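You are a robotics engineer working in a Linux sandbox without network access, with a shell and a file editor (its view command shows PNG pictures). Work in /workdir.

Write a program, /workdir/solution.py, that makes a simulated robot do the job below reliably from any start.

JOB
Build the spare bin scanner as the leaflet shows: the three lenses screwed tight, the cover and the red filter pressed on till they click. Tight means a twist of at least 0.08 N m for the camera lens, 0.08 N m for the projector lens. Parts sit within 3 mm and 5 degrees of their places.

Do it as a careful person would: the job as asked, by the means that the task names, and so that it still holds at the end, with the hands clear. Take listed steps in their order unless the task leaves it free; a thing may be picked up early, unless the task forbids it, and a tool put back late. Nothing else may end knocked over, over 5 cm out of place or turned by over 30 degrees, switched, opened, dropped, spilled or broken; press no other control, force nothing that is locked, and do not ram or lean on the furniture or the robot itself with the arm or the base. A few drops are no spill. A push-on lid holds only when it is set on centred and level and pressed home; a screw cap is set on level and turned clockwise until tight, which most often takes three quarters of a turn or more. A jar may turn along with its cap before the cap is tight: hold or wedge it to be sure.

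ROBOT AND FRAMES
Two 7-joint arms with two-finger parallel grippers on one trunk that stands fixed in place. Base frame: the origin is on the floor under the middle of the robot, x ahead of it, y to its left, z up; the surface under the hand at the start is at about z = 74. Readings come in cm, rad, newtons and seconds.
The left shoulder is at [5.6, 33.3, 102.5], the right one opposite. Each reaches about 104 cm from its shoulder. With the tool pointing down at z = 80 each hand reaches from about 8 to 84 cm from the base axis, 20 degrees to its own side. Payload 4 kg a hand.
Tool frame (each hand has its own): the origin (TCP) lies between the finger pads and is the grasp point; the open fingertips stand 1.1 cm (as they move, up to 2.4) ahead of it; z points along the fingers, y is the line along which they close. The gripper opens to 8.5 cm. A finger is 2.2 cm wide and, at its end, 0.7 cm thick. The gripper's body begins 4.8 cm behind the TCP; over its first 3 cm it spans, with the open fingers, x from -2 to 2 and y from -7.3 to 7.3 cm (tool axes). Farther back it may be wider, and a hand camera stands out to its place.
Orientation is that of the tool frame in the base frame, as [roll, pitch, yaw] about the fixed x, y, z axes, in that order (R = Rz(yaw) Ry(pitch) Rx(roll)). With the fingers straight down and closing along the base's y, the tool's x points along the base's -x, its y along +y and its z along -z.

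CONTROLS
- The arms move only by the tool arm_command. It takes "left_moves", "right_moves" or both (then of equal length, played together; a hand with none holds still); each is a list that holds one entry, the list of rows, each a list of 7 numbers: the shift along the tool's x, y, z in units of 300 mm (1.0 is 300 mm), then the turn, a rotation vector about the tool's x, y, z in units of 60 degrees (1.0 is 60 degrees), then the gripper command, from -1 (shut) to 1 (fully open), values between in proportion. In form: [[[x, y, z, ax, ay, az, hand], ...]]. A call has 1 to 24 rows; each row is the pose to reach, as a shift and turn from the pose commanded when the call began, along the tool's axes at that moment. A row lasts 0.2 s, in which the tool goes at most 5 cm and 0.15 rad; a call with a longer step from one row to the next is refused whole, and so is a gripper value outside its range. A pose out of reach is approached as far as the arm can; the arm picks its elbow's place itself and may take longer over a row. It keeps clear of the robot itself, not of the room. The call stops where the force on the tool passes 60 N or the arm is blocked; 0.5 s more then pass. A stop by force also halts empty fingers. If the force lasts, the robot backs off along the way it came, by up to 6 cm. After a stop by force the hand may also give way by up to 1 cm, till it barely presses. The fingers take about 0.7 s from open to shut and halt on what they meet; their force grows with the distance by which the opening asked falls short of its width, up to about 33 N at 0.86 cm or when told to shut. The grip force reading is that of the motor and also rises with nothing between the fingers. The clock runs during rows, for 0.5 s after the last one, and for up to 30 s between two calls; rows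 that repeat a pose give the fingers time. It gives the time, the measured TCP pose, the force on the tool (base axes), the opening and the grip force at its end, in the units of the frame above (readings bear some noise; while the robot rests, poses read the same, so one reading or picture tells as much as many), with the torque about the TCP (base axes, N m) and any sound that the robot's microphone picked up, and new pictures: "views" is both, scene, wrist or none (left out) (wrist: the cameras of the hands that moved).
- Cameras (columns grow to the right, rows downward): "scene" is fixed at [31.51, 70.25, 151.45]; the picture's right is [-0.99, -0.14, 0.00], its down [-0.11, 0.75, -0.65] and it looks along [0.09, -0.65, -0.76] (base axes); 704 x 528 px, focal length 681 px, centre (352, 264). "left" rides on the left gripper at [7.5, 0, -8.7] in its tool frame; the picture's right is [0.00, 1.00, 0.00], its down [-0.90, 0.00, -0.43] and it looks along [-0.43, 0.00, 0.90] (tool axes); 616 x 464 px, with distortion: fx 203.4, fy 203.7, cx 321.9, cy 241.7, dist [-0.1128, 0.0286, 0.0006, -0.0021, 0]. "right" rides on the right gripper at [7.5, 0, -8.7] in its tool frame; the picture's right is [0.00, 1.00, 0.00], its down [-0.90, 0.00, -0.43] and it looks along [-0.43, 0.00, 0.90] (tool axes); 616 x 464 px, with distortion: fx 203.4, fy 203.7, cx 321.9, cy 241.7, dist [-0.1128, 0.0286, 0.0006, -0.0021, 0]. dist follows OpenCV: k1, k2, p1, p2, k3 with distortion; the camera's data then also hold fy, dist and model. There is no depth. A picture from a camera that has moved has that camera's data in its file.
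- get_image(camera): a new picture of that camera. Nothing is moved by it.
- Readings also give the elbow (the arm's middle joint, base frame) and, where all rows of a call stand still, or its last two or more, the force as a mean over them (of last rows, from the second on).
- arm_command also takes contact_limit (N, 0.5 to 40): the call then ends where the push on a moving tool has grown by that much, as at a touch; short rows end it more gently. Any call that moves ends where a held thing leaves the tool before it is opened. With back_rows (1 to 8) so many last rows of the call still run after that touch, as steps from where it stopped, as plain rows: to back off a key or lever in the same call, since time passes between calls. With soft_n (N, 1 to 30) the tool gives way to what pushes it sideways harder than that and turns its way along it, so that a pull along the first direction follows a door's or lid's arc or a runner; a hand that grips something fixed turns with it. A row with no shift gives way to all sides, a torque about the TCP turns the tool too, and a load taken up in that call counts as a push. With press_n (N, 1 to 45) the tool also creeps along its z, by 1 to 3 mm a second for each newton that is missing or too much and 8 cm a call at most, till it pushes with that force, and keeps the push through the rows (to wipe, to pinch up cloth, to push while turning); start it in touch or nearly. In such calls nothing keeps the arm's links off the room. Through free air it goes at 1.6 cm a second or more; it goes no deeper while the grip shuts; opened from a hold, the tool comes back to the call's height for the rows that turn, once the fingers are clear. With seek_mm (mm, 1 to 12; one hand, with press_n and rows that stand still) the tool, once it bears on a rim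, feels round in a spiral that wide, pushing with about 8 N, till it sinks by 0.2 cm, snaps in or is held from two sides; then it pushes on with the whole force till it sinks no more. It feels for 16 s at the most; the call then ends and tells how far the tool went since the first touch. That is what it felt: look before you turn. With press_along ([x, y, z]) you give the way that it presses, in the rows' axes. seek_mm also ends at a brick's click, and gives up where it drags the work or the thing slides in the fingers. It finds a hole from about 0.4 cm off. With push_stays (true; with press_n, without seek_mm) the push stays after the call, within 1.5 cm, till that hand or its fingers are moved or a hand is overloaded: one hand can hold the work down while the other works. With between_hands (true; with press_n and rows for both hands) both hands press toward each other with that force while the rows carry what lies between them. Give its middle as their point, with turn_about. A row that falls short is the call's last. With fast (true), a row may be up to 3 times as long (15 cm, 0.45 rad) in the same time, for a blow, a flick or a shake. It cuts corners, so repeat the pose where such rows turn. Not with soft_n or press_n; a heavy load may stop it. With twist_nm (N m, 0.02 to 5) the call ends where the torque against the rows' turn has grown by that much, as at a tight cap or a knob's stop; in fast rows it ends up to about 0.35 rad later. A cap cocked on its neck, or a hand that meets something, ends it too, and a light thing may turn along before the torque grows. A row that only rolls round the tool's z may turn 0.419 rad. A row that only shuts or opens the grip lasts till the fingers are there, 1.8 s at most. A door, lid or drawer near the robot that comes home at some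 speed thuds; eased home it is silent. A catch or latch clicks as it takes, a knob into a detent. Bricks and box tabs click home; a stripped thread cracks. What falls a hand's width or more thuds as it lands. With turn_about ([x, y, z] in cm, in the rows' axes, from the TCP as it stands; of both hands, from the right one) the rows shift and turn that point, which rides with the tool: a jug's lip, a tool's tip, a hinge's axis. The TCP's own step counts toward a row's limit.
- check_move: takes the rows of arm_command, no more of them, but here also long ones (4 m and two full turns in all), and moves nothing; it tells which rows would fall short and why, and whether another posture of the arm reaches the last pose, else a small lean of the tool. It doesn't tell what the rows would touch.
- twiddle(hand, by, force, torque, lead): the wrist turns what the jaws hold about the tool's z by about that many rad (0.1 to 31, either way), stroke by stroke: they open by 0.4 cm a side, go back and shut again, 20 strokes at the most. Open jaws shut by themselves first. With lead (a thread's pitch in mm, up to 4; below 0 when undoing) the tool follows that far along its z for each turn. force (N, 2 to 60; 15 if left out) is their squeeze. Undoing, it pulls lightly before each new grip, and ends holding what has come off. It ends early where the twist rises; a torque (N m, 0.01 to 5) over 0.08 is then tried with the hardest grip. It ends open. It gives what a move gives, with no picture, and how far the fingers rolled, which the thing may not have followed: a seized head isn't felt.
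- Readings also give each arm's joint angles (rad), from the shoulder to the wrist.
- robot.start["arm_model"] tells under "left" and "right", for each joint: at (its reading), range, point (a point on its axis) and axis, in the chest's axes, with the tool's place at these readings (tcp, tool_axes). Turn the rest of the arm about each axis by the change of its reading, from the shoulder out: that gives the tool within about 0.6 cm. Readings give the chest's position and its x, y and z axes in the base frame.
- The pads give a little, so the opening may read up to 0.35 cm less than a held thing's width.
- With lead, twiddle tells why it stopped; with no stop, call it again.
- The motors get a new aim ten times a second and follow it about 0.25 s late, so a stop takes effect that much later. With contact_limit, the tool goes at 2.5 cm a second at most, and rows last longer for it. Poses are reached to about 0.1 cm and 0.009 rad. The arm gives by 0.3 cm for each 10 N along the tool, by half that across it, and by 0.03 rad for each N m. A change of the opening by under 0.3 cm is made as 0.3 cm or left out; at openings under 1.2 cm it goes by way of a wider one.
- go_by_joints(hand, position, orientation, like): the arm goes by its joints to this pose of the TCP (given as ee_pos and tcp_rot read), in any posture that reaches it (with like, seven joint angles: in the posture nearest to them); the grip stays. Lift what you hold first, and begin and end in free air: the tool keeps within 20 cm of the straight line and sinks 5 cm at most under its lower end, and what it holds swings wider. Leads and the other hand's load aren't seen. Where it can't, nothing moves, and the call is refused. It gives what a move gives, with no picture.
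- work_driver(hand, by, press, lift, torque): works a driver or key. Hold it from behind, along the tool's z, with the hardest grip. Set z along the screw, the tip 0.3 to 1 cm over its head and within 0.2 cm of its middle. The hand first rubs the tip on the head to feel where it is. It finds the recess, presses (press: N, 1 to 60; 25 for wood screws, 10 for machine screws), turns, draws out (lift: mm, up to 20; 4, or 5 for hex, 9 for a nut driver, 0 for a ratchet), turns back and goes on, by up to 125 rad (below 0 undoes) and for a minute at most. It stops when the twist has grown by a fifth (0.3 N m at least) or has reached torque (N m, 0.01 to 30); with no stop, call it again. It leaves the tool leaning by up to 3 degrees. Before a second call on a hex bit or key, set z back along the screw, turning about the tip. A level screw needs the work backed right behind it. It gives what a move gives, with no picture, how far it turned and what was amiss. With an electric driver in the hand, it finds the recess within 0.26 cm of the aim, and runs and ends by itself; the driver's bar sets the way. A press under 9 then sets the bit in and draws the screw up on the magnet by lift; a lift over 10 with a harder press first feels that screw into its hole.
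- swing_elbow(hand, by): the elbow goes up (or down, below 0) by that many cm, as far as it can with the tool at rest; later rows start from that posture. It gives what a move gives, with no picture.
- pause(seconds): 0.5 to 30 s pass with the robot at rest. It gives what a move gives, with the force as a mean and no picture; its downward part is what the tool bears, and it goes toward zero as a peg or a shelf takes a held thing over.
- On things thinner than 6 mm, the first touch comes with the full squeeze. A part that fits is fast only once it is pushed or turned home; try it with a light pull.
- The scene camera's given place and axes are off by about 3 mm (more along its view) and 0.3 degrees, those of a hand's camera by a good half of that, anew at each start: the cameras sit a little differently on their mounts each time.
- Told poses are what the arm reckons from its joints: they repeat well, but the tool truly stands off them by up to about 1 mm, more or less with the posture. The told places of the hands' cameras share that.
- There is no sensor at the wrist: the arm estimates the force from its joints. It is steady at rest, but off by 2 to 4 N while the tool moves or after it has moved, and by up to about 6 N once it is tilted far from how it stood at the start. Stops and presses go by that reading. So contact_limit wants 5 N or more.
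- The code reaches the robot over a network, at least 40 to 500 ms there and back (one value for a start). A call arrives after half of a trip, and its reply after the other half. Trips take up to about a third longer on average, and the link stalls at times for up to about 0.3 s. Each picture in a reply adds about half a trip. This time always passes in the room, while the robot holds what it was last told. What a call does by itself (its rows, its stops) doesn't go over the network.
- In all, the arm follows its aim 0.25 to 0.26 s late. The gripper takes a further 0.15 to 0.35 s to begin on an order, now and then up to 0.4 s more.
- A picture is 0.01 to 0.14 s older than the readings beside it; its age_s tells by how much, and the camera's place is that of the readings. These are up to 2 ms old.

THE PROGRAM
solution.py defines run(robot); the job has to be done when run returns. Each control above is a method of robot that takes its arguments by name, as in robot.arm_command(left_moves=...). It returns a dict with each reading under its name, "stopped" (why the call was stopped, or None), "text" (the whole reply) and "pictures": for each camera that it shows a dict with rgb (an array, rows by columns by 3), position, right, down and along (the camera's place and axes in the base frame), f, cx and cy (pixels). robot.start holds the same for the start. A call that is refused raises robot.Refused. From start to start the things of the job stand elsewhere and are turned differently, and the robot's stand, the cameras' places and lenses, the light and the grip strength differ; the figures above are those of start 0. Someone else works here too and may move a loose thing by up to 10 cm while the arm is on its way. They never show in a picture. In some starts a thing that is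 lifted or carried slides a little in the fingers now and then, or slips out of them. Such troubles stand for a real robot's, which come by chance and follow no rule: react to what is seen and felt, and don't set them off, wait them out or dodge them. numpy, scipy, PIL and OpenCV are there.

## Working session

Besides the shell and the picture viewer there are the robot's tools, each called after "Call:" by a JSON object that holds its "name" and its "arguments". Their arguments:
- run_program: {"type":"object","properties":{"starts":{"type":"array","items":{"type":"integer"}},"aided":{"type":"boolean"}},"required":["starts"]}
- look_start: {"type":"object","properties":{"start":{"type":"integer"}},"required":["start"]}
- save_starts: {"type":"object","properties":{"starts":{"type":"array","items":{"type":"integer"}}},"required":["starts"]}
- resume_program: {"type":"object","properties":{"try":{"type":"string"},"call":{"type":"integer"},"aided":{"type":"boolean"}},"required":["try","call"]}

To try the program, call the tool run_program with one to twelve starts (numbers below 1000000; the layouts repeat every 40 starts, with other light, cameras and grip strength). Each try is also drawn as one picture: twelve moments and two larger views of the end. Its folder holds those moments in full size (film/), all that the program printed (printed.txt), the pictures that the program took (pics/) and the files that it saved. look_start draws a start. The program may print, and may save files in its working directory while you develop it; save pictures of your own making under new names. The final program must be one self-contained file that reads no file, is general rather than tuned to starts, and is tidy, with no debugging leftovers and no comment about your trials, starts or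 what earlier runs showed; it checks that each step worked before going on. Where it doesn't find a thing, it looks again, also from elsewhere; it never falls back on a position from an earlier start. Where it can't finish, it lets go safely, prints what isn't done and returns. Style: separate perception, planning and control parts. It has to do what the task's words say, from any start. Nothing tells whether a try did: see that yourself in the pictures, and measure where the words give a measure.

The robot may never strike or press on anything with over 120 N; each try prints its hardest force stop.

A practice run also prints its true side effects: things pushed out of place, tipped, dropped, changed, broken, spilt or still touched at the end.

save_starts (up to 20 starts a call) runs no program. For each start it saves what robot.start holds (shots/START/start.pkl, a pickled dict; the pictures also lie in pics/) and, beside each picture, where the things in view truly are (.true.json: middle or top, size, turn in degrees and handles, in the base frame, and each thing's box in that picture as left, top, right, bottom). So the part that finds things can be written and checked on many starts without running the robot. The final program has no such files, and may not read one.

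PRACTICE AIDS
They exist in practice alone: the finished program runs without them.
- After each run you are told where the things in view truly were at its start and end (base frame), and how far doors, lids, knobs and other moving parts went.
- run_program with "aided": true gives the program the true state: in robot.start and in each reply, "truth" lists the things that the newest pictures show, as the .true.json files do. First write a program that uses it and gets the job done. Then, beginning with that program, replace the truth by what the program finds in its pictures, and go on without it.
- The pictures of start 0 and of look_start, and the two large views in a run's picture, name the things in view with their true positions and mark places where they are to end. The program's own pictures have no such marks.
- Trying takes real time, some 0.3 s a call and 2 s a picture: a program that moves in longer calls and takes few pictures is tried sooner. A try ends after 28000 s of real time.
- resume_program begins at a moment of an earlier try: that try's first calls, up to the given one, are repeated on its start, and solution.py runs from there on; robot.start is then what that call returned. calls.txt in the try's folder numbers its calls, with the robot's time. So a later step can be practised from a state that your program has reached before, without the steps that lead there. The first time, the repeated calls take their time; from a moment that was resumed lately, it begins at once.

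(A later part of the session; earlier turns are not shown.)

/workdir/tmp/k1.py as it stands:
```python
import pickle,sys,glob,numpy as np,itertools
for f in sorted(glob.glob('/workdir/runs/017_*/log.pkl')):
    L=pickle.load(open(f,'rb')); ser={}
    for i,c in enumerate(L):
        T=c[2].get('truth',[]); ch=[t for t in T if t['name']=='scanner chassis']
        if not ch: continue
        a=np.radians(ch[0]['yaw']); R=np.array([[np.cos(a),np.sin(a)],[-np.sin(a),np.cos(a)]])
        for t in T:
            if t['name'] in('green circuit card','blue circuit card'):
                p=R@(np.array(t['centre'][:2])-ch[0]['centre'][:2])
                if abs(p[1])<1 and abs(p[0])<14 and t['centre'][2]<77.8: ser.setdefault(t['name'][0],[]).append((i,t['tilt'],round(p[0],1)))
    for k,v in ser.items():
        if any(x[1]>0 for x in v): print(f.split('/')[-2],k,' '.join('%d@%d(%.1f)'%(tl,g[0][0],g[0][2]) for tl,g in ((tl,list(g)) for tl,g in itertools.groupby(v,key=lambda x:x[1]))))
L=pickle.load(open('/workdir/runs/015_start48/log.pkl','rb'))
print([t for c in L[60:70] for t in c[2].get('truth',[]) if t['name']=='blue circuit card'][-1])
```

```bash
cd /workdir && cat src/60_control.py
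```

```text
# ======================================================================
# Control: one hand
# ======================================================================

class Setback(Exception):
    """Something did not go as planned."""


class Stuck(Exception):
    """The job cannot go on."""


class Lost(Setback):
    """A part is not where it should be; it was last known in this pose."""

    def __init__(self, why, part):
        super().__init__(f'the {part.shape.name} {why}')
        self.part = part


class Hand:
    def __init__(self, robot, side, readings):
        self.robot, self.side, self.readings = robot, side, readings
        chest = pose(readings['chest position'])
        chest[:3, :3] = np.transpose(readings['chest axes'])
        self.arm, self.camera = Kinematics(readings['arm_model'][side], chest), Camera()
        self.aim, self.opening = self.tool, FULL_OPENING        # as last commanded
        self.load, self.width = None, 0.0                       # the held part, in the tool frame
        self.clicked = False                                    # something snapped home since the last grip

    @property
    def tool(self):
        turn = Rotation.from_euler('xyz', self.readings[f'{self.side}_tcp_rot']).as_rotvec()
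        return pose(self.readings[f'{self.side}_ee_pos'], turn)

    @property
    def gap(self):
        return self.readings[f'{self.side}_finger_gap']

    @property
    def held(self):
        """The pose of the held part."""
        return self.tool @ self.load.pose

    def view(self, reply):
        return View(reply['pictures'][self.side], self.tool, self.gap, self.camera)

    def call(self, control, **arguments):
        try:
            reply = getattr(self.robot, control)(**arguments)
        except self.robot.Refused as refusal:
            raise Setback(f'{control} was refused: {refusal}') from refusal
        self.readings.update(reply)
        self.clicked |= 'snap' in str(reply.get('heard'))
        return reply

    def command(self, poses, **options):
        """One call that takes the tool through these poses."""
        steps = inverse(self.aim) @ poses
        grip = np.full(len(poses), np.clip(2 * self.opening / FULL_OPENING - 1, -1, 1))
        rows = np.c_[steps[:, :3, 3] / 30, rotation_vector(steps[:, :3, :3]) / (60 * DEG), grip]
        reply = self.call('arm_command', **{f'{self.side}_moves': [rows.tolist()]}, **options)
        self.aim = poses[-1] if not reply['stopped'] and self.is_at(poses[-1], 0.18, 0.016) else self.tool
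        if self.load and ('left the tool' in str(reply['stopped']) or self.gap < max(self.width - 1.2, 0.1)):
            part = Thing(self.load.shape, self.held)
            self.let_go()
            raise Lost('slipped out of the fingers', part)
        return reply

    def is_at(self, goal, within, angle):
        return distance(self.tool, goal) < within and length(turn_between(self.tool, goal)) < angle

    def expect(self, goal, within, angle):
        if not self.is_at(goal, within, angle):
            raise Setback(f'the {self.side} hand did not get where it was sent')

    def still(self, rows, **options):
        return self.command(np.tile(self.aim, (rows, 1, 1)), **options)

    def follow(self, poses, look=False):
        """Moves through free air; with look, gives the view from the end."""
        poses = in_rows(self.aim, np.concatenate([poses, poses[-1:]]) if look else poses)
        for chunk in np.array_split(poses, -(-len(poses) // 21)):
            options = {'views': 'wrist'} if look and len(poses) == len(chunk) else {}
            poses = poses[len(chunk):]
            reply = self.command(in_rows(self.aim, chunk), **options)
            if 'left the tool' in str(reply['stopped']):        # it was only touched, so the move goes on
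                reached = np.argmin(distance(chunk, self.aim) + 10 * length(turn_between(chunk, self.aim)))
                reply = self.command(in_rows(self.aim, chunk[reached:]), **options)
            if reply['stopped']:
                raise Setback(reply['stopped'])
            self.expect(chunk[-1], 3.0, 0.12)
        return self.view(reply) if look else None

    def move(self, goal, look=False, pace=2.5):
        return self.follow(straight(self.aim, goal, pace), look)

    def travel(self, goal, things, look=False):
        opening = self.width if self.load else max(self.opening, self.gap)
        view = self.follow(route(self.arm, self.aim, goal, opening, things, self.load), look)
        if not self.is_at(goal, 0.6, 0.04):
            view = self.move(goal, look)
        self.expect(goal, 0.6, 0.04)
        return view

    def creep(self, goal, enough, by_way_of=None, limit=8.0, pace=0.5):
        """Moves slowly toward a pose until something is felt; true if it got near enough."""
        poses = straight(self.aim, goal, pace)
        if by_way_of is not None:
            poses = np.concatenate([straight(self.aim, by_way_of, 0.8), straight(by_way_of, goal, pace)])
        for _ in range(4):                                      # the force reading is rough while the arm moves
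            before = self.tool
            self.command(poses[:24], contact_limit=limit)
            if distance(self.tool, goal) < enough or distance(self.tool, before) < 0.25:
                break
            poses = straight(self.aim, goal, min(pace, 0.25))
        return distance(self.tool, goal) < enough

    def settle(self, goal, lever):
        """Goes up, across and down to a pose near by, rolled so exactly that a point on this lever is within half a mm."""
        top, over = (shifted(T, UP * max(other[2, 3] - T[2, 3], 0)) for T, other in ((self.aim, goal), (goal, self.aim)))
        self.follow(np.concatenate([straight(self.aim, top, 1.5), straight(top, over, 2.0), straight(over, goal, 1.5)]))
        for _ in range(4):
            miss = turn_between(self.tool, goal)
            if abs(miss[2]) * lever < 0.05 and distance(self.tool, goal) < 0.3:
                break
            aim = shifted(turned(self.aim, 0.8 * miss), (goal - self.aim)[:3, 3])
            self.command(np.array([aim @ pose((0, 0, -0.4), (0, 0, 0.03)), aim]))   # the arm ignores very small steps
        self.expect(goal, 0.4, 0.04)

    def press(self, force):
        """Presses straight down."""
        self.still(9, press_n=force, press_along=(-self.aim[2, :3]).tolist())
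        self.aim = shifted(self.tool, -0.05 * force * UP)       # the arm gave by so much

    def set_fingers(self, opening):
        self.opening = opening
        aim = self.aim
        self.still(3)
        self.aim = aim

    def grip(self, shape, hold, width, give):
        """Shuts the fingers on a part of this width."""
        self.set_fingers(0.0)
        if not -give < self.gap - width < 0.28 or self.gap < 0.1:
            raise Lost('is not between the fingers as it should be', Thing(shape, self.tool @ hold))
        self.load, self.width, self.clicked = Thing(shape, hold), self.gap, False

    def let_go(self):
        self.load = None
        self.set_fingers(min(max(self.gap + SLACK, 1.3), FULL_OPENING))

    def back_off(self, by, look=False):
        return self.move(backed(self.tool, by), look, pace=2.0)

    def retreat(self):
        """Gets away from where the hand is: backward, else upward, else away from the trunk."""
        for way in (-self.tool[:3, 2], UP, unit(self.tool[:3, 3] * (1, 1, 0))):
            with contextlib.suppress(Setback):
                self.move(shifted(self.tool, 5.0 * way), pace=2.0)
                return

    def lift(self, by):
        self.move(shifted(self.tool, by * UP), pace=1.5)

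    def lift_clear(self, height):
        """Lifts the held part, unless its lowest point is already this high."""
        by = height - apply(self.held, self.load.shape.corners)[:, 2].min()
        if by > 0.3:
            self.lift(by)

    def turn_screw(self, by, torque):
        """Turns what stands between the fingers by one stroke and lets go; true if the twist was reached."""
        reply = self.call('twiddle', hand=self.side, by=by, torque=torque, lead=1.0, force=25)
        self.aim, self.opening, self.load = self.tool, self.gap, None
        return 'torque asked' in str(reply['stopped'])

    def is_wound_up(self):
        """Whether the arm has got into quite another posture than the one that the plans reckon with."""
        return np.abs(self.arm.solve(self.tool[None])[0][0] - self.readings[f'{self.side}_joint angles']).max() > 1.5

    def unwind(self, goal):
        """Goes by its joints to a pose in free air, with the elbow up."""
        like = self.arm.solve(goal[None])[0][0]
        self.call('go_by_joints', hand=self.side, position=goal[:3, 3].tolist(), like=like.tolist(),
                  orientation=Rotation.from_matrix(goal[:3, :3]).as_euler('xyz').tolist())
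        self.aim = self.tool
```

```bash
cd /workdir && python3 tmp/k1.py; cat tools/exp_card.py; cat tools/show.sh; cat tools/probe.py; cat tools/guard.py
```

```text
017_start10 g 1@32(-7.2) 0@33(-7.2)
017_start41 g 0@31(-7.2) 1@32(-7.2) 0@43(-7.2)
017_start53 g 0@31(-7.3) 4@32(-7.2) 0@33(-7.3)
017_start53 b 1@47(6.7) 0@48(6.7) 3@49(6.7) 5@50(6.7)
017_start64 b 1@51(6.9) 0@52(6.8) 2@53(6.9) 1@160(6.9) 0@168(6.8)
017_start66 b 1@56(6.9) 0@57(6.8)
017_start67 g 0@43(-7.2) 2@44(-7.2) 3@46(-7.2) 2@156(-7.2) 1@216(-7.2)
017_start67 b 0@59(6.7) 3@60(6.8) 2@212(6.8)
017_start70 b 1@47(6.8) 0@48(6.8) 2@50(6.9) 1@180(6.8) 0@195(6.8)
017_start71 g 1@47(-7.2) 4@48(-7.3) 0@49(-7.2)
017_start73 g 0@37(-7.2) 2@40(-7.2) 1@119(-7.2) 0@155(-7.2)
017_start73 b 0@53(6.8) 4@54(6.9) 0@55(6.8)
017_start74 g 1@31(-7.3) 0@32(-7.2)
017_start74 b 1@47(6.7) 5@49(6.7)
017_start75 g 0@31(-7.2) 2@34(-7.1) 0@203(-7.2)
017_start75 b 1@49(6.8) 0@50(6.8) 3@52(6.9) 2@192(6.8) 1@264(6.8)
{'name': 'blue circuit card', 'centre': [49.3, -23.8, 77.5], 'size': [0.4, 4.0, 3.0], 'yaw': -90.0, 'tilt': 4, 'foot_top_z': [76.0, 79.0]}

# ---- card release experiment ----
def _tilt(h,part):
    c=[t for t in h.readings.get('truth',[]) if _N.get(t['name']) is part.shape]
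    return (c[0]['tilt'],round(c[0]['centre'][1]-h.tool[1,3],2)) if c else None
def _leave(j,h,part):
    rng=np.random.default_rng(int(h.readings['time']*1000))
    load,width=h.load,h.width
    step=STEPS[0]
    for k in range(20):
        kind='AB'[k%2]
        h.load=None
        if kind=='B': h.command(np.array([shifted(h.tool,0.25*UP)]))
        t0=_tilt(h,part); T0=h.tool
        h.let_go(); t1=_tilt(h,part); mv=(h.tool-T0)[:3,3]
        h.set_fingers((0.6,0.6,0.8,0.8)[k%4]); t2=_tilt(h,part); g=h.gap
        h.set_fingers(1.3); t3=_tilt(h,part)
        h.set_fingers(0.0); t4=_tilt(h,part)
        h.let_go(); t5=_tilt(h,part)
        _say('EXP',kind,'held',t0,'rel',t1,'nudge %.2f'%g,t2,'open',t3,'regrip',t4,'rel',t5,'mv',mv,'z %.2f'%T0[2,3])
        h.set_fingers(0.0)
        if h.gap<0.2: break
        hold=inverse(h.tool)@shifted(part.pose,(0,0,0)); 
        if k==0: base=h.tool
        off=np.array([rng.uniform(-0.05,0.05),rng.uniform(-0.1,0.1),0])
        z=h.tool[2,3]
        up=shifted(base,off+UP*(z+0.6-base[2,3]))
        h.command(np.array([shifted(h.aim,0.6*UP),up]))
        h.creep(shifted(up,-1.1*UP),1.2,limit=6.0,pace=0.15)
    h.let_go(); h.back_off(6.5)
    raise _Stop()
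Job.leave=_leave
#!/bin/bash
# show.sh run from to [exclude-regex]
sed -e 's/  */ /g' -e "s/; the commanded pose.*\]\( \[\)/']\1/" -e 's/gap \([0-9.]*\) q \[.*/g\1/' -e 's/ c[0-9]*\]/]/' -e 's/the force on the tool changed by as much as was asked/CONTACT/' -e 's/ arm_command//' -e 's/ hand)/)/' -e 's/share /s/' -e 's/stopped in row/row/' runs/$1/dbg.txt | awk -v a=$2 -v b=$3 '{ if (match($0,/^ \[[0-9]+ t/)) { n=substr($1,2)+0 } if (n>=a && n<=b) print }' | grep -v "marks\|find_board\|${4:-zzzz}" | cut -c1-230

# ---- development probes ----
np.set_printoptions(precision=2,suppress=True,linewidth=200)
_N={'camera module':CAMERA_MODULE,'projector module':PROJECTOR_MODULE,'heat sink':HEAT_SINK,'green circuit card':GREEN_CARD,'blue circuit card':BLUE_CARD,'camera lens':CAMERA_LENS,'projector lens':PROJECTOR_LENS,'lens filter':FILTER,'scanner cover':COVER,'scanner chassis':CHASSIS}
_S={'r':{}, 'n':0}
import time as _t
_F=[]
_print=print
def print(*a):
    if not _F: _F.append(open('dbg.txt','w'))
    _print(*a,file=_F[0],flush=True)
    if not str(a[0]).startswith('Fitted'): _print('[%d]'%_S['n'],*a)
def _say(*a):
    if not _F: _F.append(open('dbg.txt','w'))
    _print('   [%d t%.0f c%.0f]'%(_S['n'],_S['r'].get('time',0),_t.process_time()),*a,file=_F[0],flush=True)
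def _tr(shape,at):
    shape=CHASSIS if shape is SCANNER else shape
    c=[t for t in _S['r'].get('truth',[]) if _N.get(t['name']) is shape]
    if not c: return ''
    t=min(c,key=lambda t:length(np.array(t['centre'])-at))
    return 'TRUE %s yaw %s tilt %s d %s'%(t['centre'],t.get('yaw'),t.get('tilt'),(at-np.array(t['centre'])))
def _d(t): return '%s %s yaw %.1f tilt %.0f share %.2f%s%s'%(t.shape.name,t.middle,yaw_of(t.pose)/DEG,tilt_of(t.pose)/DEG,t.share,'' if t.resting else ' free',' studied' if t.views else '')
def _wrap(owner,name,after):
    f=getattr(owner,name) if not isinstance(owner,dict) else owner[name]
    def g(*a,**k):
        r=f(*a,**k)
        try: after(r,*a,**k)
        except Exception as e: print('probe',name,repr(e))
        return r
    owner.__setitem__(name,g) if isinstance(owner,dict) else setattr(owner,name,g)
def _call(r,h,control,**k):
    _S['r']=h.readings; _S['n']+=1
    x=[l[:200] for l in r['text'].split('\n') if not l.startswith(('left_','right_','chest','time','left joints','right joints','truth'))]
    if x or control!='arm_command': _say(h.side,control,{a:b for a,b in k.items() if a in('press_n','seek_mm','by','contact_limit')},x,h.tool[:3,3],'gap',h.gap)
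_wrap(Hand,'call',_call)
_wrap(Hand,'press',lambda r,h,f:_say('press',f,h.clicked,'tool',h.tool[:3,3],'F',h.readings[h.side+'_contact_force'],'gap',h.gap))
_wrap(Hand,'creep',lambda r,h,g,*a,**k:_say('creep',r,'left %.2f'%distance(h.tool,g),'tool',h.tool[:3,3],'F',h.readings[h.side+'_contact_force']))
_wrap(Job,'lower',lambda r,j,h,s,t:_say('LOWER %.2f'%r,s.shape.name,'off',(h.held-t)[:2,3],'yaw %.1f'%(turn_between(t,h.held)[2]/DEG)))
_wrap(Hand,'grip',lambda r,h,s,hold,w,g:_say('grip',s.name,h.gap,w,'tool',h.tool[:3,3]))
_seen=[]
def _srch(r,w,*a):
    for t in w.loose:
        if t not in _seen: _seen.append(t); _say('loose',_d(t),_tr(t.shape,t.middle))
    _say('missing',[s.name for s in w.missing()])
_wrap(World,'search',_srch)
_last={}
_wrap(globals(),'closer_fit',lambda r,*a:_last.update(fit=r))
_wrap(globals(),'fit_part',lambda r,*a:_last.update(part=r))
_wrap(World,'study',lambda r,w,p,v:_say('study',r,len(v),'->',_d(w.loose[-1]) if r else _last.get('part') and _d(_last['part']),_tr(p.shape,(w.loose[-1] if r else p).middle)))
_wrap(World,'find_scanner',lambda r,w,v:_say('find_scanner',r,w.scanner and _d(w.scanner)))
_wrap(World,'find_board',lambda r,w,v:_say('find_board',r,w.board and _d(w.board)))
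_wrap(World,'calibrate',lambda r,w,a,b:_say('calibrate',r,len(b)))
_wrap(World,'read_marks',lambda r,w,v:_say('marks',list(w.slots.values()),_d(w.scanner),'mount',v[0].source.mount[:3,3],rotation_vector(v[0].source.mount[:3,:3])*1000))
_wrap(World,'check_scanner',lambda r,w,v,l=None:_say('check_scanner',r,'%.2f'%_last['fit'][1],_d(w.scanner),_tr(CHASSIS,w.scanner.middle)))
_wrap(World,'check_part',lambda r,w,p,v:len(v)==1 and _say('check_part',r,_d(p),_tr(p.shape,p.middle)))
_wrap(World,'plainly_seated',lambda r,w,p,v:_say('plainly_seated',r,p.shape.name,'share %.2f'%_last['fit'][1],'off',apply(_last['fit'][0],p.shape.middle)-p.middle,'tilt %.1f'%(tilt_of(_last['fit'][0])/DEG),_tr(p.shape,p.middle)))
_wrap(World,'best_seen_seated',lambda r,w,p,v:_say('best_seen_seated',r,len(v),_last['part'] and _d(_last['part']),'off',_last['part'] and _last['part'].middle-p.middle,_tr(p.shape,p.middle)))
def _take(f):
    def g(j,m):
        tp,tt=m.grasp.tool(m.part.pose),m.grasp.tool(m.target)
        _say('PLAN',_d(m.part),m.grasp.side,'final' if m.final else 'via %s tilt %.0f'%(m.target[:3,3].round(0),tilt_of(m.target)/DEG),'lean %.0f->%.0f'%(lean_of(tp)/DEG,lean_of(tt)/DEG),'w %.1f/%.1f'%(m.grasp.width,m.grasp.opening),'merit %.2f'%m.grasp.merit)
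        return f(j,m)
    return g
Job.take=_take(Job.take)
MAX_CALLS=900; MAX_WALL=3000

# ---- development harness ----
import time as _time, pickle as _pickle, signal as _signal, traceback as _tb
class _Stop(BaseException): pass
class _Guard:
    def __init__(s,robot,max_calls,max_wall):
        s._r=robot; s.start=robot.start; s.Refused=robot.Refused; s.log=[]; s.t0=_time.time(); s.mc=max_calls; s.mw=max_wall; s.wall=0
        s.log.append(('start',{},s._strip(robot.start),0,0))
    def _strip(s,o):
        o=dict(o)
        if o.get('pictures'):
            o['pictures']={c:{**{k:v for k,v in p.items() if k!='rgb'},'hash':int(p['rgb'][::7,::7].astype('int64').sum())} for c,p in o['pictures'].items()}
        return o
    def __getattr__(s,name):
        f=getattr(s._r,name)
        def call(**k):
            t=_time.time()
            if len(s.log)>s.mc or t-s.t0>s.mw: raise _Stop()
            o=f(**k); s.wall+=_time.time()-t
            s.log.append((name,k,s._strip(o),t-s.t0,_time.time()-t)); return o
        return call
_inner=run
def run(robot):
    g=_Guard(robot,MAX_CALLS,MAX_WALL)
    def alarm(*a): raise _Stop()
    try: _signal.signal(_signal.SIGALRM,alarm); _signal.alarm(int(MAX_WALL+60))
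    except Exception: pass
    try: _inner(g)
    except _Stop: print('WATCHDOG'); _tb.print_exc(limit=-6)
    except Exception: print('CRASH'); print(_tb.format_exc())
    finally:
        try: _signal.alarm(0)
        except Exception: pass
        _pickle.dump(g.log,open('log.pkl','wb'))
        print('wall %.0f s, in calls %.0f s, calls %d, began %.0f'%(_time.time()-g.t0,g.wall,len(g.log),g.t0%10000))
```

```bash
cd /workdir && cat src/20_shapes.py | head -210; cat src/55_grasps.py
```

```text
# ======================================================================
# Shapes: what the things look like, each in its own frame (z up from its foot)
# ======================================================================

class Shape:
    """Solids (boxes, upright drums) with the edges and coloured patches that a camera sees."""

    def __init__(self, name, step, symmetry=1, colour=None):
        self.name, self.step, self.colour = name, step, colour
        self.symmetry = symmetry                # like places round its z; 0 for a round thing
        self.boxes, self.drums = [], []
        self.edges = np.zeros((0, 8))           # point, direction, length, weight
        self.flanks = np.zeros((0, 3))          # radius, height, length: outlines of the drums
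        self.patches = np.zeros((0, 7))         # point, normal, +1 if it has the thing's colour or -1
        self.textures = np.zeros((0, 7))        # point, normal, +1 if the surface is plain there or -1 if ribbed

    def line(self, a, b, weight=1.0):
        a, b = np.array(a, float), np.array(b, float)
        n = max(1, round(length(b - a) / self.step))
        rows = [[*(a + (b - a) * (i + 0.5) / n), *unit(b - a), length(b - a) / n, weight] for i in range(n)]
        self.edges = np.vstack([self.edges, rows])
        return self

    def rectangle(self, x, y, half_x, half_y, z, weight=1.0):
        corners = [(x + i * half_x, y + j * half_y, z) for i, j in ((-1, -1), (1, -1), (1, 1), (-1, 1))]
        for a, b in zip(corners, corners[1:] + corners[:1]):
            self.line(a, b, weight)
        return self

    def circle(self, radius, z, x=0.0, weight=1.0):
        n = 4 * max(3, round(np.pi * radius / self.step / 2))
        rows = [[x + radius * np.cos(a), radius * np.sin(a), z, -np.sin(a), np.cos(a), 0, 2 * np.pi * radius / n, weight]
                for a in 2 * np.pi * (np.arange(n) + 0.5) / n]
        self.edges = np.vstack([self.edges, rows])
        return self

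    def solid(self, lo, hi):
        self.boxes.append((np.array(lo, float), np.array(hi, float)))
        return self

    def block(self, half_x, half_y, z0, z1, foot=1.0):
        self.solid((-half_x, -half_y, z0), (half_x, half_y, z1)).rectangle(0, 0, half_x, half_y, z1)
        if foot:
            self.rectangle(0, 0, half_x, half_y, z0, foot)
            for x, y in itertools.product((-half_x, half_x), (-half_y, half_y)):
                self.line((x, y, z0), (x, y, z1))
        return self

    def drum(self, radius, z0, z1, foot=1.0):
        self.drums.append((radius, z0, z1))
        n = max(1, round((z1 - z0) / self.step * 1.5))
        self.flanks = np.vstack([self.flanks, [[radius, z0 + (z1 - z0) * (i + 0.5) / n, (z1 - z0) / n] for i in range(n)]])
        return self.circle(radius, z1).circle(radius, z0, weight=foot)

    def _samples(self, points, sign):
        points = np.array(list(points), float)
        steps = 0.02 * np.eye(3)
        normals = unit(self.clearance(points[:, None] + steps) - self.clearance(points[:, None] - steps))
        return np.c_[points, normals, np.full(len(points), sign)]

    def paint(self, points, sign=1):
        self.patches = np.vstack([self.patches, self._samples(points, sign)])
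        return self

    def plain(self, points, sign=1):
        self.textures = np.vstack([self.textures, self._samples(points, sign)])
        return self

    def hulls(self):
        """The corners of each solid."""
        round_ = [[(r * np.cos(a), r * np.sin(a), z) for a in np.arange(16) * np.pi / 8 for z in (z0, z1)]
                  for r, z0, z1 in self.drums]
        return [np.array(list(itertools.product(*zip(lo, hi)))) for lo, hi in self.boxes] + [np.array(h) for h in round_]

    @cached_property
    def corners(self):
        return np.vstack(self.hulls())

    @cached_property
    def size(self):
        return np.ptp(self.corners, axis=0)

    @cached_property
    def middle(self):
        return self.corners.min(0) + self.size / 2

    @cached_property
    def skin(self):
        """Points spread over the surface."""
        blocks = [lattice(lo, hi, 0.7) for lo, hi in self.boxes]
        rings = [(r * np.cos(a), r * np.sin(a), z) for r, z0, z1 in self.drums
                 for a in np.arange(16) * np.pi / 8 for z in lattice([z0], [z1], 0.7)[:, 0]]
        points = np.vstack(blocks + [np.reshape(rings, (-1, 3))])
        return points[self.clearance(points) > -0.01]

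    def clearance(self, points):
        """Distance of points (own frame) from the solids."""
        each = [box_clearance(points, lo, hi) for lo, hi in self.boxes]
        if self.drums:
            section = np.stack([length(points[..., :2]), points[..., 2]], -1)
            each += [box_clearance(section, (-r, z0), (r, z1)) for r, z0, z1 in self.drums]
        return np.min(each, axis=0)

    def hides(self, points, eye, skin=0.04):
        """Which points (own frame) the solids hide from an eye."""
        ray = eye - points
        ray = np.where(np.abs(ray) < 1e-6, 1e-6, ray)
        hidden = np.zeros(ray.shape[:-1], bool)
        for lo, hi in self.boxes:
            a, b = (lo + skin - points) / ray, (hi - skin - points) / ray
            near, far = np.minimum(a, b), np.maximum(a, b)
            enter = np.maximum(np.maximum(near[..., 0], near[..., 1]), near[..., 2])
            leave = np.minimum(np.minimum(far[..., 0], far[..., 1]), far[..., 2])
            hidden |= leave > np.maximum(enter, 0)
        x, y, z = points[..., 0], points[..., 1], points[..., 2]
        run = ray[..., 0] ** 2 + ray[..., 1] ** 2
        closest = -(x * ray[..., 0] + y * ray[..., 1]) / run
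        for radius, z0, z1 in self.drums:
            reach = np.sqrt(np.maximum(closest ** 2 - (x * x + y * y - (radius - skin) ** 2) / run, 0))
            a, b = (z0 + skin - z) / ray[..., 2], (z1 - skin - z) / ray[..., 2]
            enter = np.maximum(closest - reach, np.minimum(a, b))
            hidden |= np.minimum(closest + reach, np.maximum(a, b)) > np.maximum(enter, 0)
        return hidden

    def outline(self, eyes):
        """Edge points, directions, lengths and weights as seen from each of a stack of eyes."""
        rows = np.broadcast_to(self.edges, (len(eyes),) + self.edges.shape)
        if self.drums:
            radius, z, size = np.tile(self.flanks, (2, 1)).T
            side = np.repeat((1, -1), len(self.flanks))
            away = length(eyes[:, :2])[:, None]
            angle = np.arctan2(eyes[:, 1], eyes[:, 0])[:, None] + side * np.arccos(np.minimum(radius / (away + 1e-6), 1))
            flanks = np.broadcast_arrays(radius * np.cos(angle), radius * np.sin(angle), z, 0, 0, 1, size, away > radius)
            rows = np.concatenate([rows, np.stack(flanks, -1)], axis=1)
        rows = rows.astype(np.float32)
        return rows[..., :3], rows[..., 3:6], rows[..., 6], rows[..., 7] * ~self.hides(rows[..., :3], eyes[:, None])


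@dataclass(eq=False)
class Thing:
    shape: Shape
    pose: np.ndarray
    share: float = 1.0                          # how much of its shape the pictures bore out
    resting: bool = True                        # it is known to stand or lie flat
    views: tuple = ()                           # the close pictures in which it was studied
    untouched: bool = False                     # it was found before the work began
    placed: bool = False                        # it was felt to be in its seat, but is not fast yet

    @property
    def middle(self):
        return apply(self.pose, self.shape.middle)

    def clearance(self, points):
        return self.shape.clearance(apply(inverse(self.pose), points))


def stands_in_slot(part):
    return part.shape in CARDS and part.resting and tilt_of(part.pose) < 10 * DEG


def face_points(half_x, half_y, z0, z1, inset=0.4):
    """A few points on each face of a block."""
    xs, ys, zs = (-half_x + inset, half_x - inset), (-half_y + inset, half_y - inset), (z0 + inset, z1 - inset)
    return [p for axes in (((-half_x, half_x), ys, zs), (xs, (-half_y, half_y), zs), (xs, ys, (z0, z1)))
            for p in itertools.product(*axes)]


def ring_points(radius, *heights):
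    return [(radius * np.cos(a), radius * np.sin(a), z) for a in np.arange(10) * np.pi / 5 for z in heights]


def module_shape(name, half_x, half_y, ring, symmetry, colour):
    shape = Shape(name, 0.7, symmetry, colour).block(half_x, half_y, 0, 3.0).drum(ring, 3.0, 3.7, foot=0.5)
    shape.plain(p for inset in (0.7, 1.2) for p in face_points(half_x, half_y, 0, 3.0, inset) if p[2] < 3)
    shape.plain(ring_points(0.4, 0)[::3])
    return shape.circle(ring - 0.24, 3.7).circle(0.38, 3.05).paint(face_points(half_x, half_y, 0, 3.0, 0.35))


def heat_sink_shape():
    """Nine fins on a plain base."""
    shape = Shape('heat sink', 0.7, 2, 'orange').solid((-1.2, -2.0, 0), (1.2, 2.0, 2.8)).rectangle(0, 0, 1.2, 2.0, 0)
    slots = (np.arange(8) - 3.5) * 0.475
    for y, weight in [(-2.0, 1.0), (2.0, 1.0)] + [(y + side, 0.15) for y in slots for side in (-0.135, 0.135)]:
        shape.line((-1.2, y, 2.8), (1.2, y, 2.8), weight)
        for x in (-1.2, 1.2):
            shape.line((x, y, 0.8 * (weight < 1)), (x, y, 2.8), weight)
    for x, y in itertools.product((-1.2, 1.2), slots):
        shape.line((x, y - 0.135, 0.8), (x, y + 0.135, 0.8), 2.0).line((x, y + 0.14, 2.8), (x, y + 0.34, 2.8), 1.0)
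    ys = np.linspace(-1.5, 1.5, 7)
    shape.plain([(x, y, z) for y in ys for x, z in ((-1.2, 0.4), (1.2, 0.4), (-0.6, 0), (0.6, 0))])
    shape.plain([(x, y, z) for y in (-2.0, 2.0) for x in (-0.6, 0.6) for z in (0.7, 2.1)])
    shape.plain([(x, y, z) for y in ys for x, z in ((-1.2, 1.2), (1.2, 1.2), (-1.2, 2.4), (1.2, 2.4), (-0.8, 2.8), (0.8, 2.8))], -1)
    return shape.paint(face_points(1.2, 2.0, 0, 2.8))


def card_shape(colour):
    """A card with its contacts along the foot and its chips above them, alike on both faces."""
    shape = Shape(colour + ' card', 0.5, 2, colour).block(0.1, 2.0, 0, 3.0).solid((-0.2, -0.7, 1.6), (0.2, 0.7, 2.8))
    for side in (-1, 1):
        chip = [(0.2 * side, y, z) for y, z in ((-0.7, 1.6), (0.7, 1.6), (0.7, 2.8), (-0.7, 2.8))]
        for a, b in zip(chip, chip[1:] + chip[:1]):
            shape.line(a, b, 0.7)
        shape.line((0.1 * side, -1.8, 0.62), (0.1 * side, 1.8, 0.62), 0.7)
        shape.paint([(0.1 * side, y, z) for y in (-1.55, -1.1, 1.1, 1.55) for z in (0.85, 2.6)])
        shape.paint([(0.2 * side, y, 2.2) for y in (-0.3, 0.3)] + [(0.1 * side, y, 0.35) for y in (-1.2, 1.2)], -1)
    return shape.paint([(0, y, 3.0) for y in (-1.2, 1.2)])


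SLOTS = (-7.2, 6.74)                            # the cards' slots along the chassis
POCKETS = [(-11, 1.55, 1.55), (11, 1.55, 1.55), (-2.5, 2.3, 1.9), (2.93, 1.3, 2.1)] + [(x, 0.2, 2.1) for x in SLOTS]
# ======================================================================
# Planning: grasps and moves
# ======================================================================

# Widths along the part's x and y (None: not gripped that way), height of the grip's middle, how far the fingertips
# may reach past it (the first reach is the deepest one that lets the part be fitted) and how far aside they may be.
GRIPS = {
    CAMERA_MODULE: ((2.9, 2.9), 1.5, (0.0, 0.6), 0.6),
    PROJECTOR_MODULE: ((4.4, 3.6), 1.5, (0.0, 0.6), 0.6),
    HEAT_SINK: ((2.4, 4.0), 1.4, (-0.1, 0.5), 0.6),
    GREEN_CARD: ((0.4, None), 1.5, (0.0, -0.4), 0),
    BLUE_CARD: ((0.4, None), 1.5, (0.0, -0.4), 0),
    CAMERA_LENS: ((3.0, 3.0), 1.85, (0.5, 0.0), 0),
    PROJECTOR_LENS: ((3.4, 3.4), 1.9, (0.5, 0.0), 0),
    FILTER: ((3.5, 3.5), 0.65, (0.35, 0.1, -0.1), 0.8),
    COVER: ((None, 5.6), 1.5, (0.2,), 2.5),
}
HOVER = 5.5                                     # the hand stops this far from a grasp to look
SLACK = 0.9                                     # the fingers open this much wider than a part to leave it
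STROKE = 2.6                                    # how far the wrist rolls in a stroke on a lens
STEEPEST = 47 * DEG                             # lean of a hand that sets a part down


@dataclass
class Grasp:
    """A way to hold a part, and (once tried out at a place) with which hand and how well."""
    hold: np.ndarray                            # the part's pose in the tool frame
    width: float
    fitting: bool                               # along the part's axis, as fitting it needs
    merit: float = 0.0
    side: str = None
    opening: float = 0.0
    sink: float = 0.0                           # the hand is sent this much lower, to bear on the ground
    give: float = 0.38                          # the part may feel this much narrower

    def tool(self, poses):
        return poses @ inverse(self.hold)


@dataclass
class Move:
    part: Thing
    grasp: Grasp
    target: np.ndarray                          # the part's pose at the end
    final: bool                                 # to its seat, not to a stop on the way


@lru_cache(maxsize=None)
def grasps_of(shape):
    widths, height, reaches, aside = GRIPS[shape]
    steps, out = np.arange(-12, 12) * 15 * DEG, []
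    spins = steps[::6] if shape.symmetry else steps[::2]
    for spin, pitch, reach, offset in itertools.product(spins, [0] if shape is COVER else steps, reaches, {0, -aside, aside}):
        width = widths[int(abs(np.cos(spin)) > 0.5)]
        slanting = abs(np.sin(2 * pitch)) > 0.8                 # the flat filter is then held by the fingers' corners
        if width and (not offset or (slanting if shape is FILTER else not pitch)):
            tool = pose(UP * height, UP * spin) @ pose(turn=(0, pitch, 0)) @ DOWN @ pose((offset, 0, reach - fingertip(width)))
            fitting = abs(pitch) <= (31 * DEG if shape in CARDS else 0) and reach <= reaches[0]
            telling = shape is HEAT_SINK and width < 3          # this width tells whether it stands or lies
            merit = 0.6 * reach - (1.0 if shape is FILTER else 0.3) * (offset != 0) + 0.6 * telling
            out.append(Grasp(inverse(tool), width, fitting, merit))
    if shape in CARDS:
        out += edge_grasps(shape)
    elif shape is not COVER:                    # by its two ends
        for spin, flip, reach in itertools.product(steps, (1, -1), (0.0, 0.6)):
            tool = pose(shape.middle, UP * spin) @ pose(turn=(flip * np.pi / 2, 0, 0))
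            tool = tool @ pose((0, 0, reach - fingertip(shape.size[2])))
            out.append(Grasp(inverse(tool), shape.size[2], False, 0.6 * reach - 0.5))
    return out


def edge_grasps(card):
    """Grasps for a card that lies flat: by two edges, with the fingertips (or a corner of each) on the ground."""
    out = []
    for face, roll in itertools.product((0, np.pi), (0, np.pi)):
        for pitch, height in itertools.product(np.arange(30, 76, 7.5) * DEG, (2.6, 2.0)):
            tool = pose(turn=UP * face) @ pose((0.1, 0, height), (0, pitch, 0)) @ DOWN
            tool = tool @ pose((-1.1, 0, -fingertip(4.0)), UP * roll)
            out.append(Grasp(inverse(tool), 4.0, pitch < 53 * DEG, 0.2 * height - 1.0, sink=0.38))
        for spin, width in ((0, 4.0), (np.pi / 2, 3.0)):
            tool = pose(turn=UP * face) @ pose((0.1, 0, 1.5), (0, np.pi / 2, 0)) @ DOWN
            out.append(Grasp(inverse(tool @ pose((0, 0, -fingertip(width)), UP * (roll + spin))), width, False, sink=0.38))
    return out


def rough_grasps(part):
    """Grasps from above at any angle to a part's faces; it may turn between the fingers as they shut."""
    leans = [lean * DEG * np.array([np.cos(a), np.sin(a), 0]) for lean in (15, 30) for a in np.arange(8) * np.pi / 4]
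    out = []
    for lean, roll in itertools.product([np.zeros(3)] + leans, np.arange(24) * 15 * DEG):
        tool = inverse(part.pose) @ tool_down(part.middle, roll, lean)
        width = 0.3 * np.ceil(np.ptp(part.shape.corners @ tool[:3, 1]) / 0.3)
        for reach in (0.4, -0.2) if width < 6 else ():
            out.append(Grasp(inverse(tool @ pose((0, 0, reach - fingertip(width)))), width, False, 1.5 * reach - 0.6 * width,
                             give=width - part.shape.size.min() + 0.38))
    return out


def resting_turn(shape, grasp, upright):
    """The turn in which a held part comes to rest, upright or else on its side, under the least lean of the hand."""
    back = -grasp.hold[2, :3] * (1, 1, 0) + (1e-3, 0, 0)
    if shape.symmetry:
        back = back * (np.abs(back) == np.abs(back).max())
    return pose() if upright else pose(turn=turn_onto(unit(back), UP))


def standing_on(shape, turns, spots):
    """Poses with these turns whose middles are over the spots and whose lowest points are on them."""
    corners = apply(turns, shape.corners)
    foot = np.c_[apply(turns, [shape.middle])[:, 0, :2], corners[..., 2].min(1)]
    return shifted(turns, spots - foot)


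def can_rest(shape, grasp, upright):
    """Whether a hand with this grasp can leave its part on open ground."""
    tool = grasp.tool(standing_on(shape, resting_turn(shape, grasp, upright)[None], UP * (TABLE_TOP + 0.25)))
    return lean_of(tool[0]) < STEEPEST + 10 * DEG and room(tool, grasp.width, [])[0] > 0


class Planner:
    """Chooses how to get a part to its seat: straight there, or by way of standing it up somewhere."""

    def __init__(self, arms):
        self.arms = arms                        # kinematics by side
        self.busy = None                        # the side that is at work
        self.failed = []                        # sides and tool poses that came to nothing
        self.berth = 0.0                        # extra room between the fingers and other parts

    def next_move(self, part, seats, things, movable):
        """The next move toward fitting a part in one of the poses that its seat allows."""
        troubles = sum(length(tool[:3, 3] - part.middle) < 4 for _, tool in self.failed)
        for self.berth in (0.5, 0.2, 0.0) if troubles else (0.2, 0.0):
            move = troubles % 4 == 3 and self.fetch_out(part, things)
            move = move or self.plan(part, seats, things) or self.clear_way(part, seats, things, movable)
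            if move:
                return move
        return self.fetch_out(part, things)

    def plan(self, part, seats, things):
        part.pose = facing_its_lean(part)
        if stands_in_slot(part):
            return self.direct(part, seats, things)
        detours = (self.lay_out, self.stand_up) if part.shape in CARDS else (self.stand_up, self.lay_out)
        return next(filter(None, (way(part, seats, things) for way in (self.direct,) + detours)), None)

    @contextlib.contextmanager
    def trying(self, side, tool):
        """Remembers a tool pose if the work with it ends in trouble."""
        self.failed.append((side, tool))
        yield
        self.failed.pop()

    def doubt(self, side, tools):
        near = [(distance(tools, tool) < 2) & (length(turn_between(tools, tool)) < 0.3)
                for which, tool in self.failed if which == side]
        return 0.8 * np.sum(near, axis=0)

    def picks(self, part, things, wanted=lambda grasp: True, rough=False):
        """Those of the wanted grasps with which a hand can take a part where it is, the best first."""
        grasps = [grasp for grasp in (rough_grasps(part) if rough else grasps_of(part.shape))
                  if wanted(grasp) and not (grasp.sink and stands_in_slot(part))]
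        tools = part.pose @ inverse(np.reshape([grasp.hold for grasp in grasps], (-1, 4, 4)))
        keep = lean_of(tools) < 62 * DEG
        grasps, tools, out = list(itertools.compress(grasps, keep)), tools[keep], []
        if not grasps:
            return out
        ease = {side: np.minimum(arm.ease(tools), arm.ease(backed(tools, HOVER))) for side, arm in self.arms.items()}
        handy = {side: 2 * np.minimum(ease[side], 0.3) + 0.1 * (side == self.busy) - self.doubt(side, tools)
                 + 0.02 * min(part.middle[1] * arm.sign, 0) for side, arm in self.arms.items()}
        widths = np.array([grasp.width for grasp in grasps])
        for width in np.unique(widths):
            rows = np.flatnonzero((widths == width) & (np.max(list(ease.values()), axis=0) > 0))
            shut = np.minimum(*(room(shifted(tools[rows], by * UP), width, things, berth=self.berth) for by in (0, 3)))
            rows, shut = rows[shut > 0], shut[shut > 0]
            for slack in (2.0, 1.3, 0.8):
                opening = max(width + slack, 1.3)
                spare = np.min([room(backed(tools[rows], by), opening, things, berth=self.berth) for by in (0, 2, HOVER)]
                               + [shut], axis=0)
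                done = spare > (0 if slack < 1 else np.minimum(0.25, shut - 0.01))
                for i, free in zip(rows[done], spare[done]):
                    merit = grasps[i].merit + 1.5 * min(free, 0.3 if part.shape is FILTER else 0.6) + 0.3 * slack
                    out += [replace(grasps[i], side=side, opening=opening, merit=merit - 0.4 * lean_of(tools[i]) + handy[side][i])
                            for side in ease if ease[side][i] > 0]
                rows, shut = rows[~done], shut[~done]
        return sorted(out, key=lambda grasp: -grasp.merit)

    def drops(self, grasp, targets, things, rolls=(0,)):
        """How well a hand with this grasp can leave its part at each of a stack of poses; -inf where it can't."""
        arm, tools = self.arms[grasp.side], grasp.tool(targets)
        ease = np.min([arm.ease(shifted(tools, HOVER * UP))] + [arm.ease(tools @ pose(turn=UP * roll)) for roll in rolls], 0)
        merit, tools = np.full(len(tools), -np.inf), tools[ease > 0]
        opening = max(grasp.width + SLACK, 1.3)
        spare = np.min([room(tools, grasp.width, things), room(backed(tools, 2.5), opening, things)]
                       + [room(tools @ pose(turn=UP * roll), opening, things) for roll in rolls], 0)
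        good = 2 * np.minimum(ease[ease > 0], 0.4) + np.minimum(spare, 0.6) - self.doubt(grasp.side, tools)
        merit[ease > 0] = np.where(spare > 0, good, -np.inf)
        return merit

    def roll_needed(self, part, grasp, targets):
        wrist = self.arms[grasp.side].solve(grasp.tool(np.concatenate([part.pose[None], targets])))[0][:, 6]
        return np.abs(wrist[1:] - wrist[0])

    def to_seat(self, part, grasps, seats, things):
        """The best move to a seat with one of these grasps."""
        best, best_merit = None, -np.inf
        rolls = np.linspace(0, STROKE, 5) if part.shape in LENSES else (0,)
        ends = shifted(seats, 0.45 * UP) if part.shape in CARDS else seats          # a card slides home by itself
        for grasp in grasps:
            total = grasp.merit + self.drops(grasp, ends, things, rolls) - 0.08 * self.roll_needed(part, grasp, seats)
            if total.max() > best_merit:
                best, best_merit = Move(part, grasp, seats[total.argmax()], True), total.max()
        return best

    def direct(self, part, seats, things):
        picks = self.picks(part, things, lambda grasp: grasp.fitting)
        tries = 8 if part.shape.symmetry else 2
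        return self.to_seat(part, [grasp for side in self.arms for grasp in [g for g in picks if g.side == side][:tries]],
                            seats, things)

    def stand_up(self, part, seats, things):
        """A move that leaves the part upright on a free spot from which it can go to its seat."""
        picks = self.picks(part, things, lambda grasp: lean_of(inverse(grasp.hold)) < STEEPEST)
        return self.stop_over(part, picks, things, True, lambda there: self.direct(there, seats, things))

    def lay_out(self, part, seats, things):
        """A move that leaves the part on its side on a free spot where it can be stood up."""
        def open_to_stand_up(there):
            if part.shape in CARDS:
                return self.direct(there, seats, things)
            there.pose = facing_its_lean(there)
            picks = self.picks(there, things, lambda grasp: lean_of(inverse(grasp.hold)) < STEEPEST
                               and abs(grasp.tool(there.pose)[2, 1]) < 0.3)
            return any(can_rest(part.shape, grasp, True) for grasp in picks)

        if part.shape is COVER:
            return None
        return self.stop_over(part, self.picks(part, things), things, False, open_to_stand_up)

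    def stop_over(self, part, picks, things, upright, leads_on):
        """A move with one of these grasps to a free spot."""
        spots, options = free_spots(things, part.middle, part.shape), []
        spins = pose(turn=np.outer(np.arange(12) * np.pi / 6, UP))
        if part.shape is COVER:
            spins = pose(turn=np.outer(yaw_of(part.pose) + np.arange(2) * np.pi, UP))
        if part.shape in CARDS and not upright:
            picks = [grasp for grasp in picks if grasp.width > 1]
        picks = [grasp for grasp in picks if can_rest(part.shape, grasp, upright)]
        for grasp in varied(picks, 8) if len(spots) else []:
            turns = spins @ resting_turn(part.shape, grasp, upright)
            targets = standing_on(part.shape, np.tile(turns, (len(spots), 1, 1)), np.repeat(spots[:, :3], len(turns), 0))
            total = grasp.merit + self.drops(grasp, shifted(targets, 0.25 * UP), things) - 0.5 * lean_of(grasp.tool(turns[0]))
            total += np.repeat(spots[:, 3], len(turns)) - 0.08 * self.roll_needed(part, grasp, targets)
            options += [(total[i], grasp, targets[i]) for i in np.flatnonzero(np.isfinite(total))]
        tried = []
        for _, grasp, target in sorted(options, key=lambda option: -option[0]):
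            there = Thing(part.shape, target)
            if len(tried) < 24 and not any(alike(there, other) for other in tried):
                tried.append(there)
                if leads_on(there):
                    return Move(part, grasp, target, False)
        return None

    def set_aside(self, part, picks, things, leads_on=lambda there: True):
        return self.stop_over(part, picks, things, True, leads_on) or self.stop_over(part, picks, things, False, leads_on)

    def fetch_out(self, part, things):
        """A move that gets a part out of a tight place by any grip."""
        if stands_in_slot(part) or part.shape is COVER:
            return None
        return self.set_aside(part, self.picks(part, things) or self.picks(part, things, rough=True), things)

    def clear_way(self, part, seats, things, movable):
        """A move that takes away a loose neighbour which keeps the hands from a part or from its seat."""
        def nearness(other):
            return min(other.clearance(part.middle), other.clearance(seats[0, :3, 3]))

        for other in sorted(movable, key=nearness)[:3]:
            rest = [thing for thing in things if thing is not other]
            if nearness(other) < 10 and self.plan(part, seats, rest):
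                other.pose = facing_its_lean(other)
                move = self.set_aside(other, self.picks(other, rest + [part]), rest + [part],
                                      lambda there: self.plan(part, seats, rest + [there]))
                if move:
                    return move
        return None


def alike(one, other):
    return length(one.middle - other.middle) < 1 and one.pose[:3, 2] @ other.pose[:3, 2] > 0.95


def varied(picks, count):
    """The best grasps, with no more than two from the same hand and direction."""
    chosen = []
    for grasp in picks:
        if sum(other.side == grasp.side and length(turn_between(other.hold, grasp.hold)) < 0.2 for other in chosen) < 2:
            chosen.append(grasp)
        if len(chosen) == 2 * count:
            break
    return chosen


def facing_its_lean(part):
    """A part's pose; that of a round one is spun about its axis so that its y is level."""
    if part.shape.symmetry or abs(part.pose[2, 2]) > np.cos(DEG):
        return part.pose
    return part.pose @ pose(turn=UP * np.arctan2(part.pose[2, 1], part.pose[2, 0]))


def free_spots(things, near, shape, count=6):
    """Level places with room round them for a part: rows of x, y, z and merit."""
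    board = next(thing for thing in things if thing.shape is BOARD)
    points = apply(board.pose, lattice((-46, -12, 0), (46, 14, 0), 2.0))
    heights = ground_under(points[:, None] + lattice((-3, -3, 0), (3, 3, 0), 1.5), things)
    points[:, 2] = heights[:, 0]
    points = points[(np.ptp(heights, axis=1) < 0.01) & (points[:, 2] < BOARD_TOP + 0.01)]
    along = lattice((-12, 0, 0), (12, 0, 0), 3.0) @ board.pose[:3, :3].T if shape is COVER else np.zeros((1, 3))
    spare = np.min([thing.clearance(points[:, None] + along + UP * 0.5).min(1) for thing in things if thing is not board], 0)
    merit = np.where(spare > 3.5, 0.2 * np.minimum(spare, 7.5) - 0.01 * length(points - near), -np.inf)
    merit -= 0.04 * np.maximum(38 - points[:, 0], 0) + 0.02 * np.maximum(np.abs(points[:, 1]) - 18, 0)
    chosen = []
    while len(chosen) < count and merit.max() > -np.inf:
        chosen.append(np.r_[points[merit.argmax()], merit.max()])
        merit[length(points - chosen[-1][:3]) < 9] = -np.inf
    return np.reshape(chosen, (-1, 4))
```

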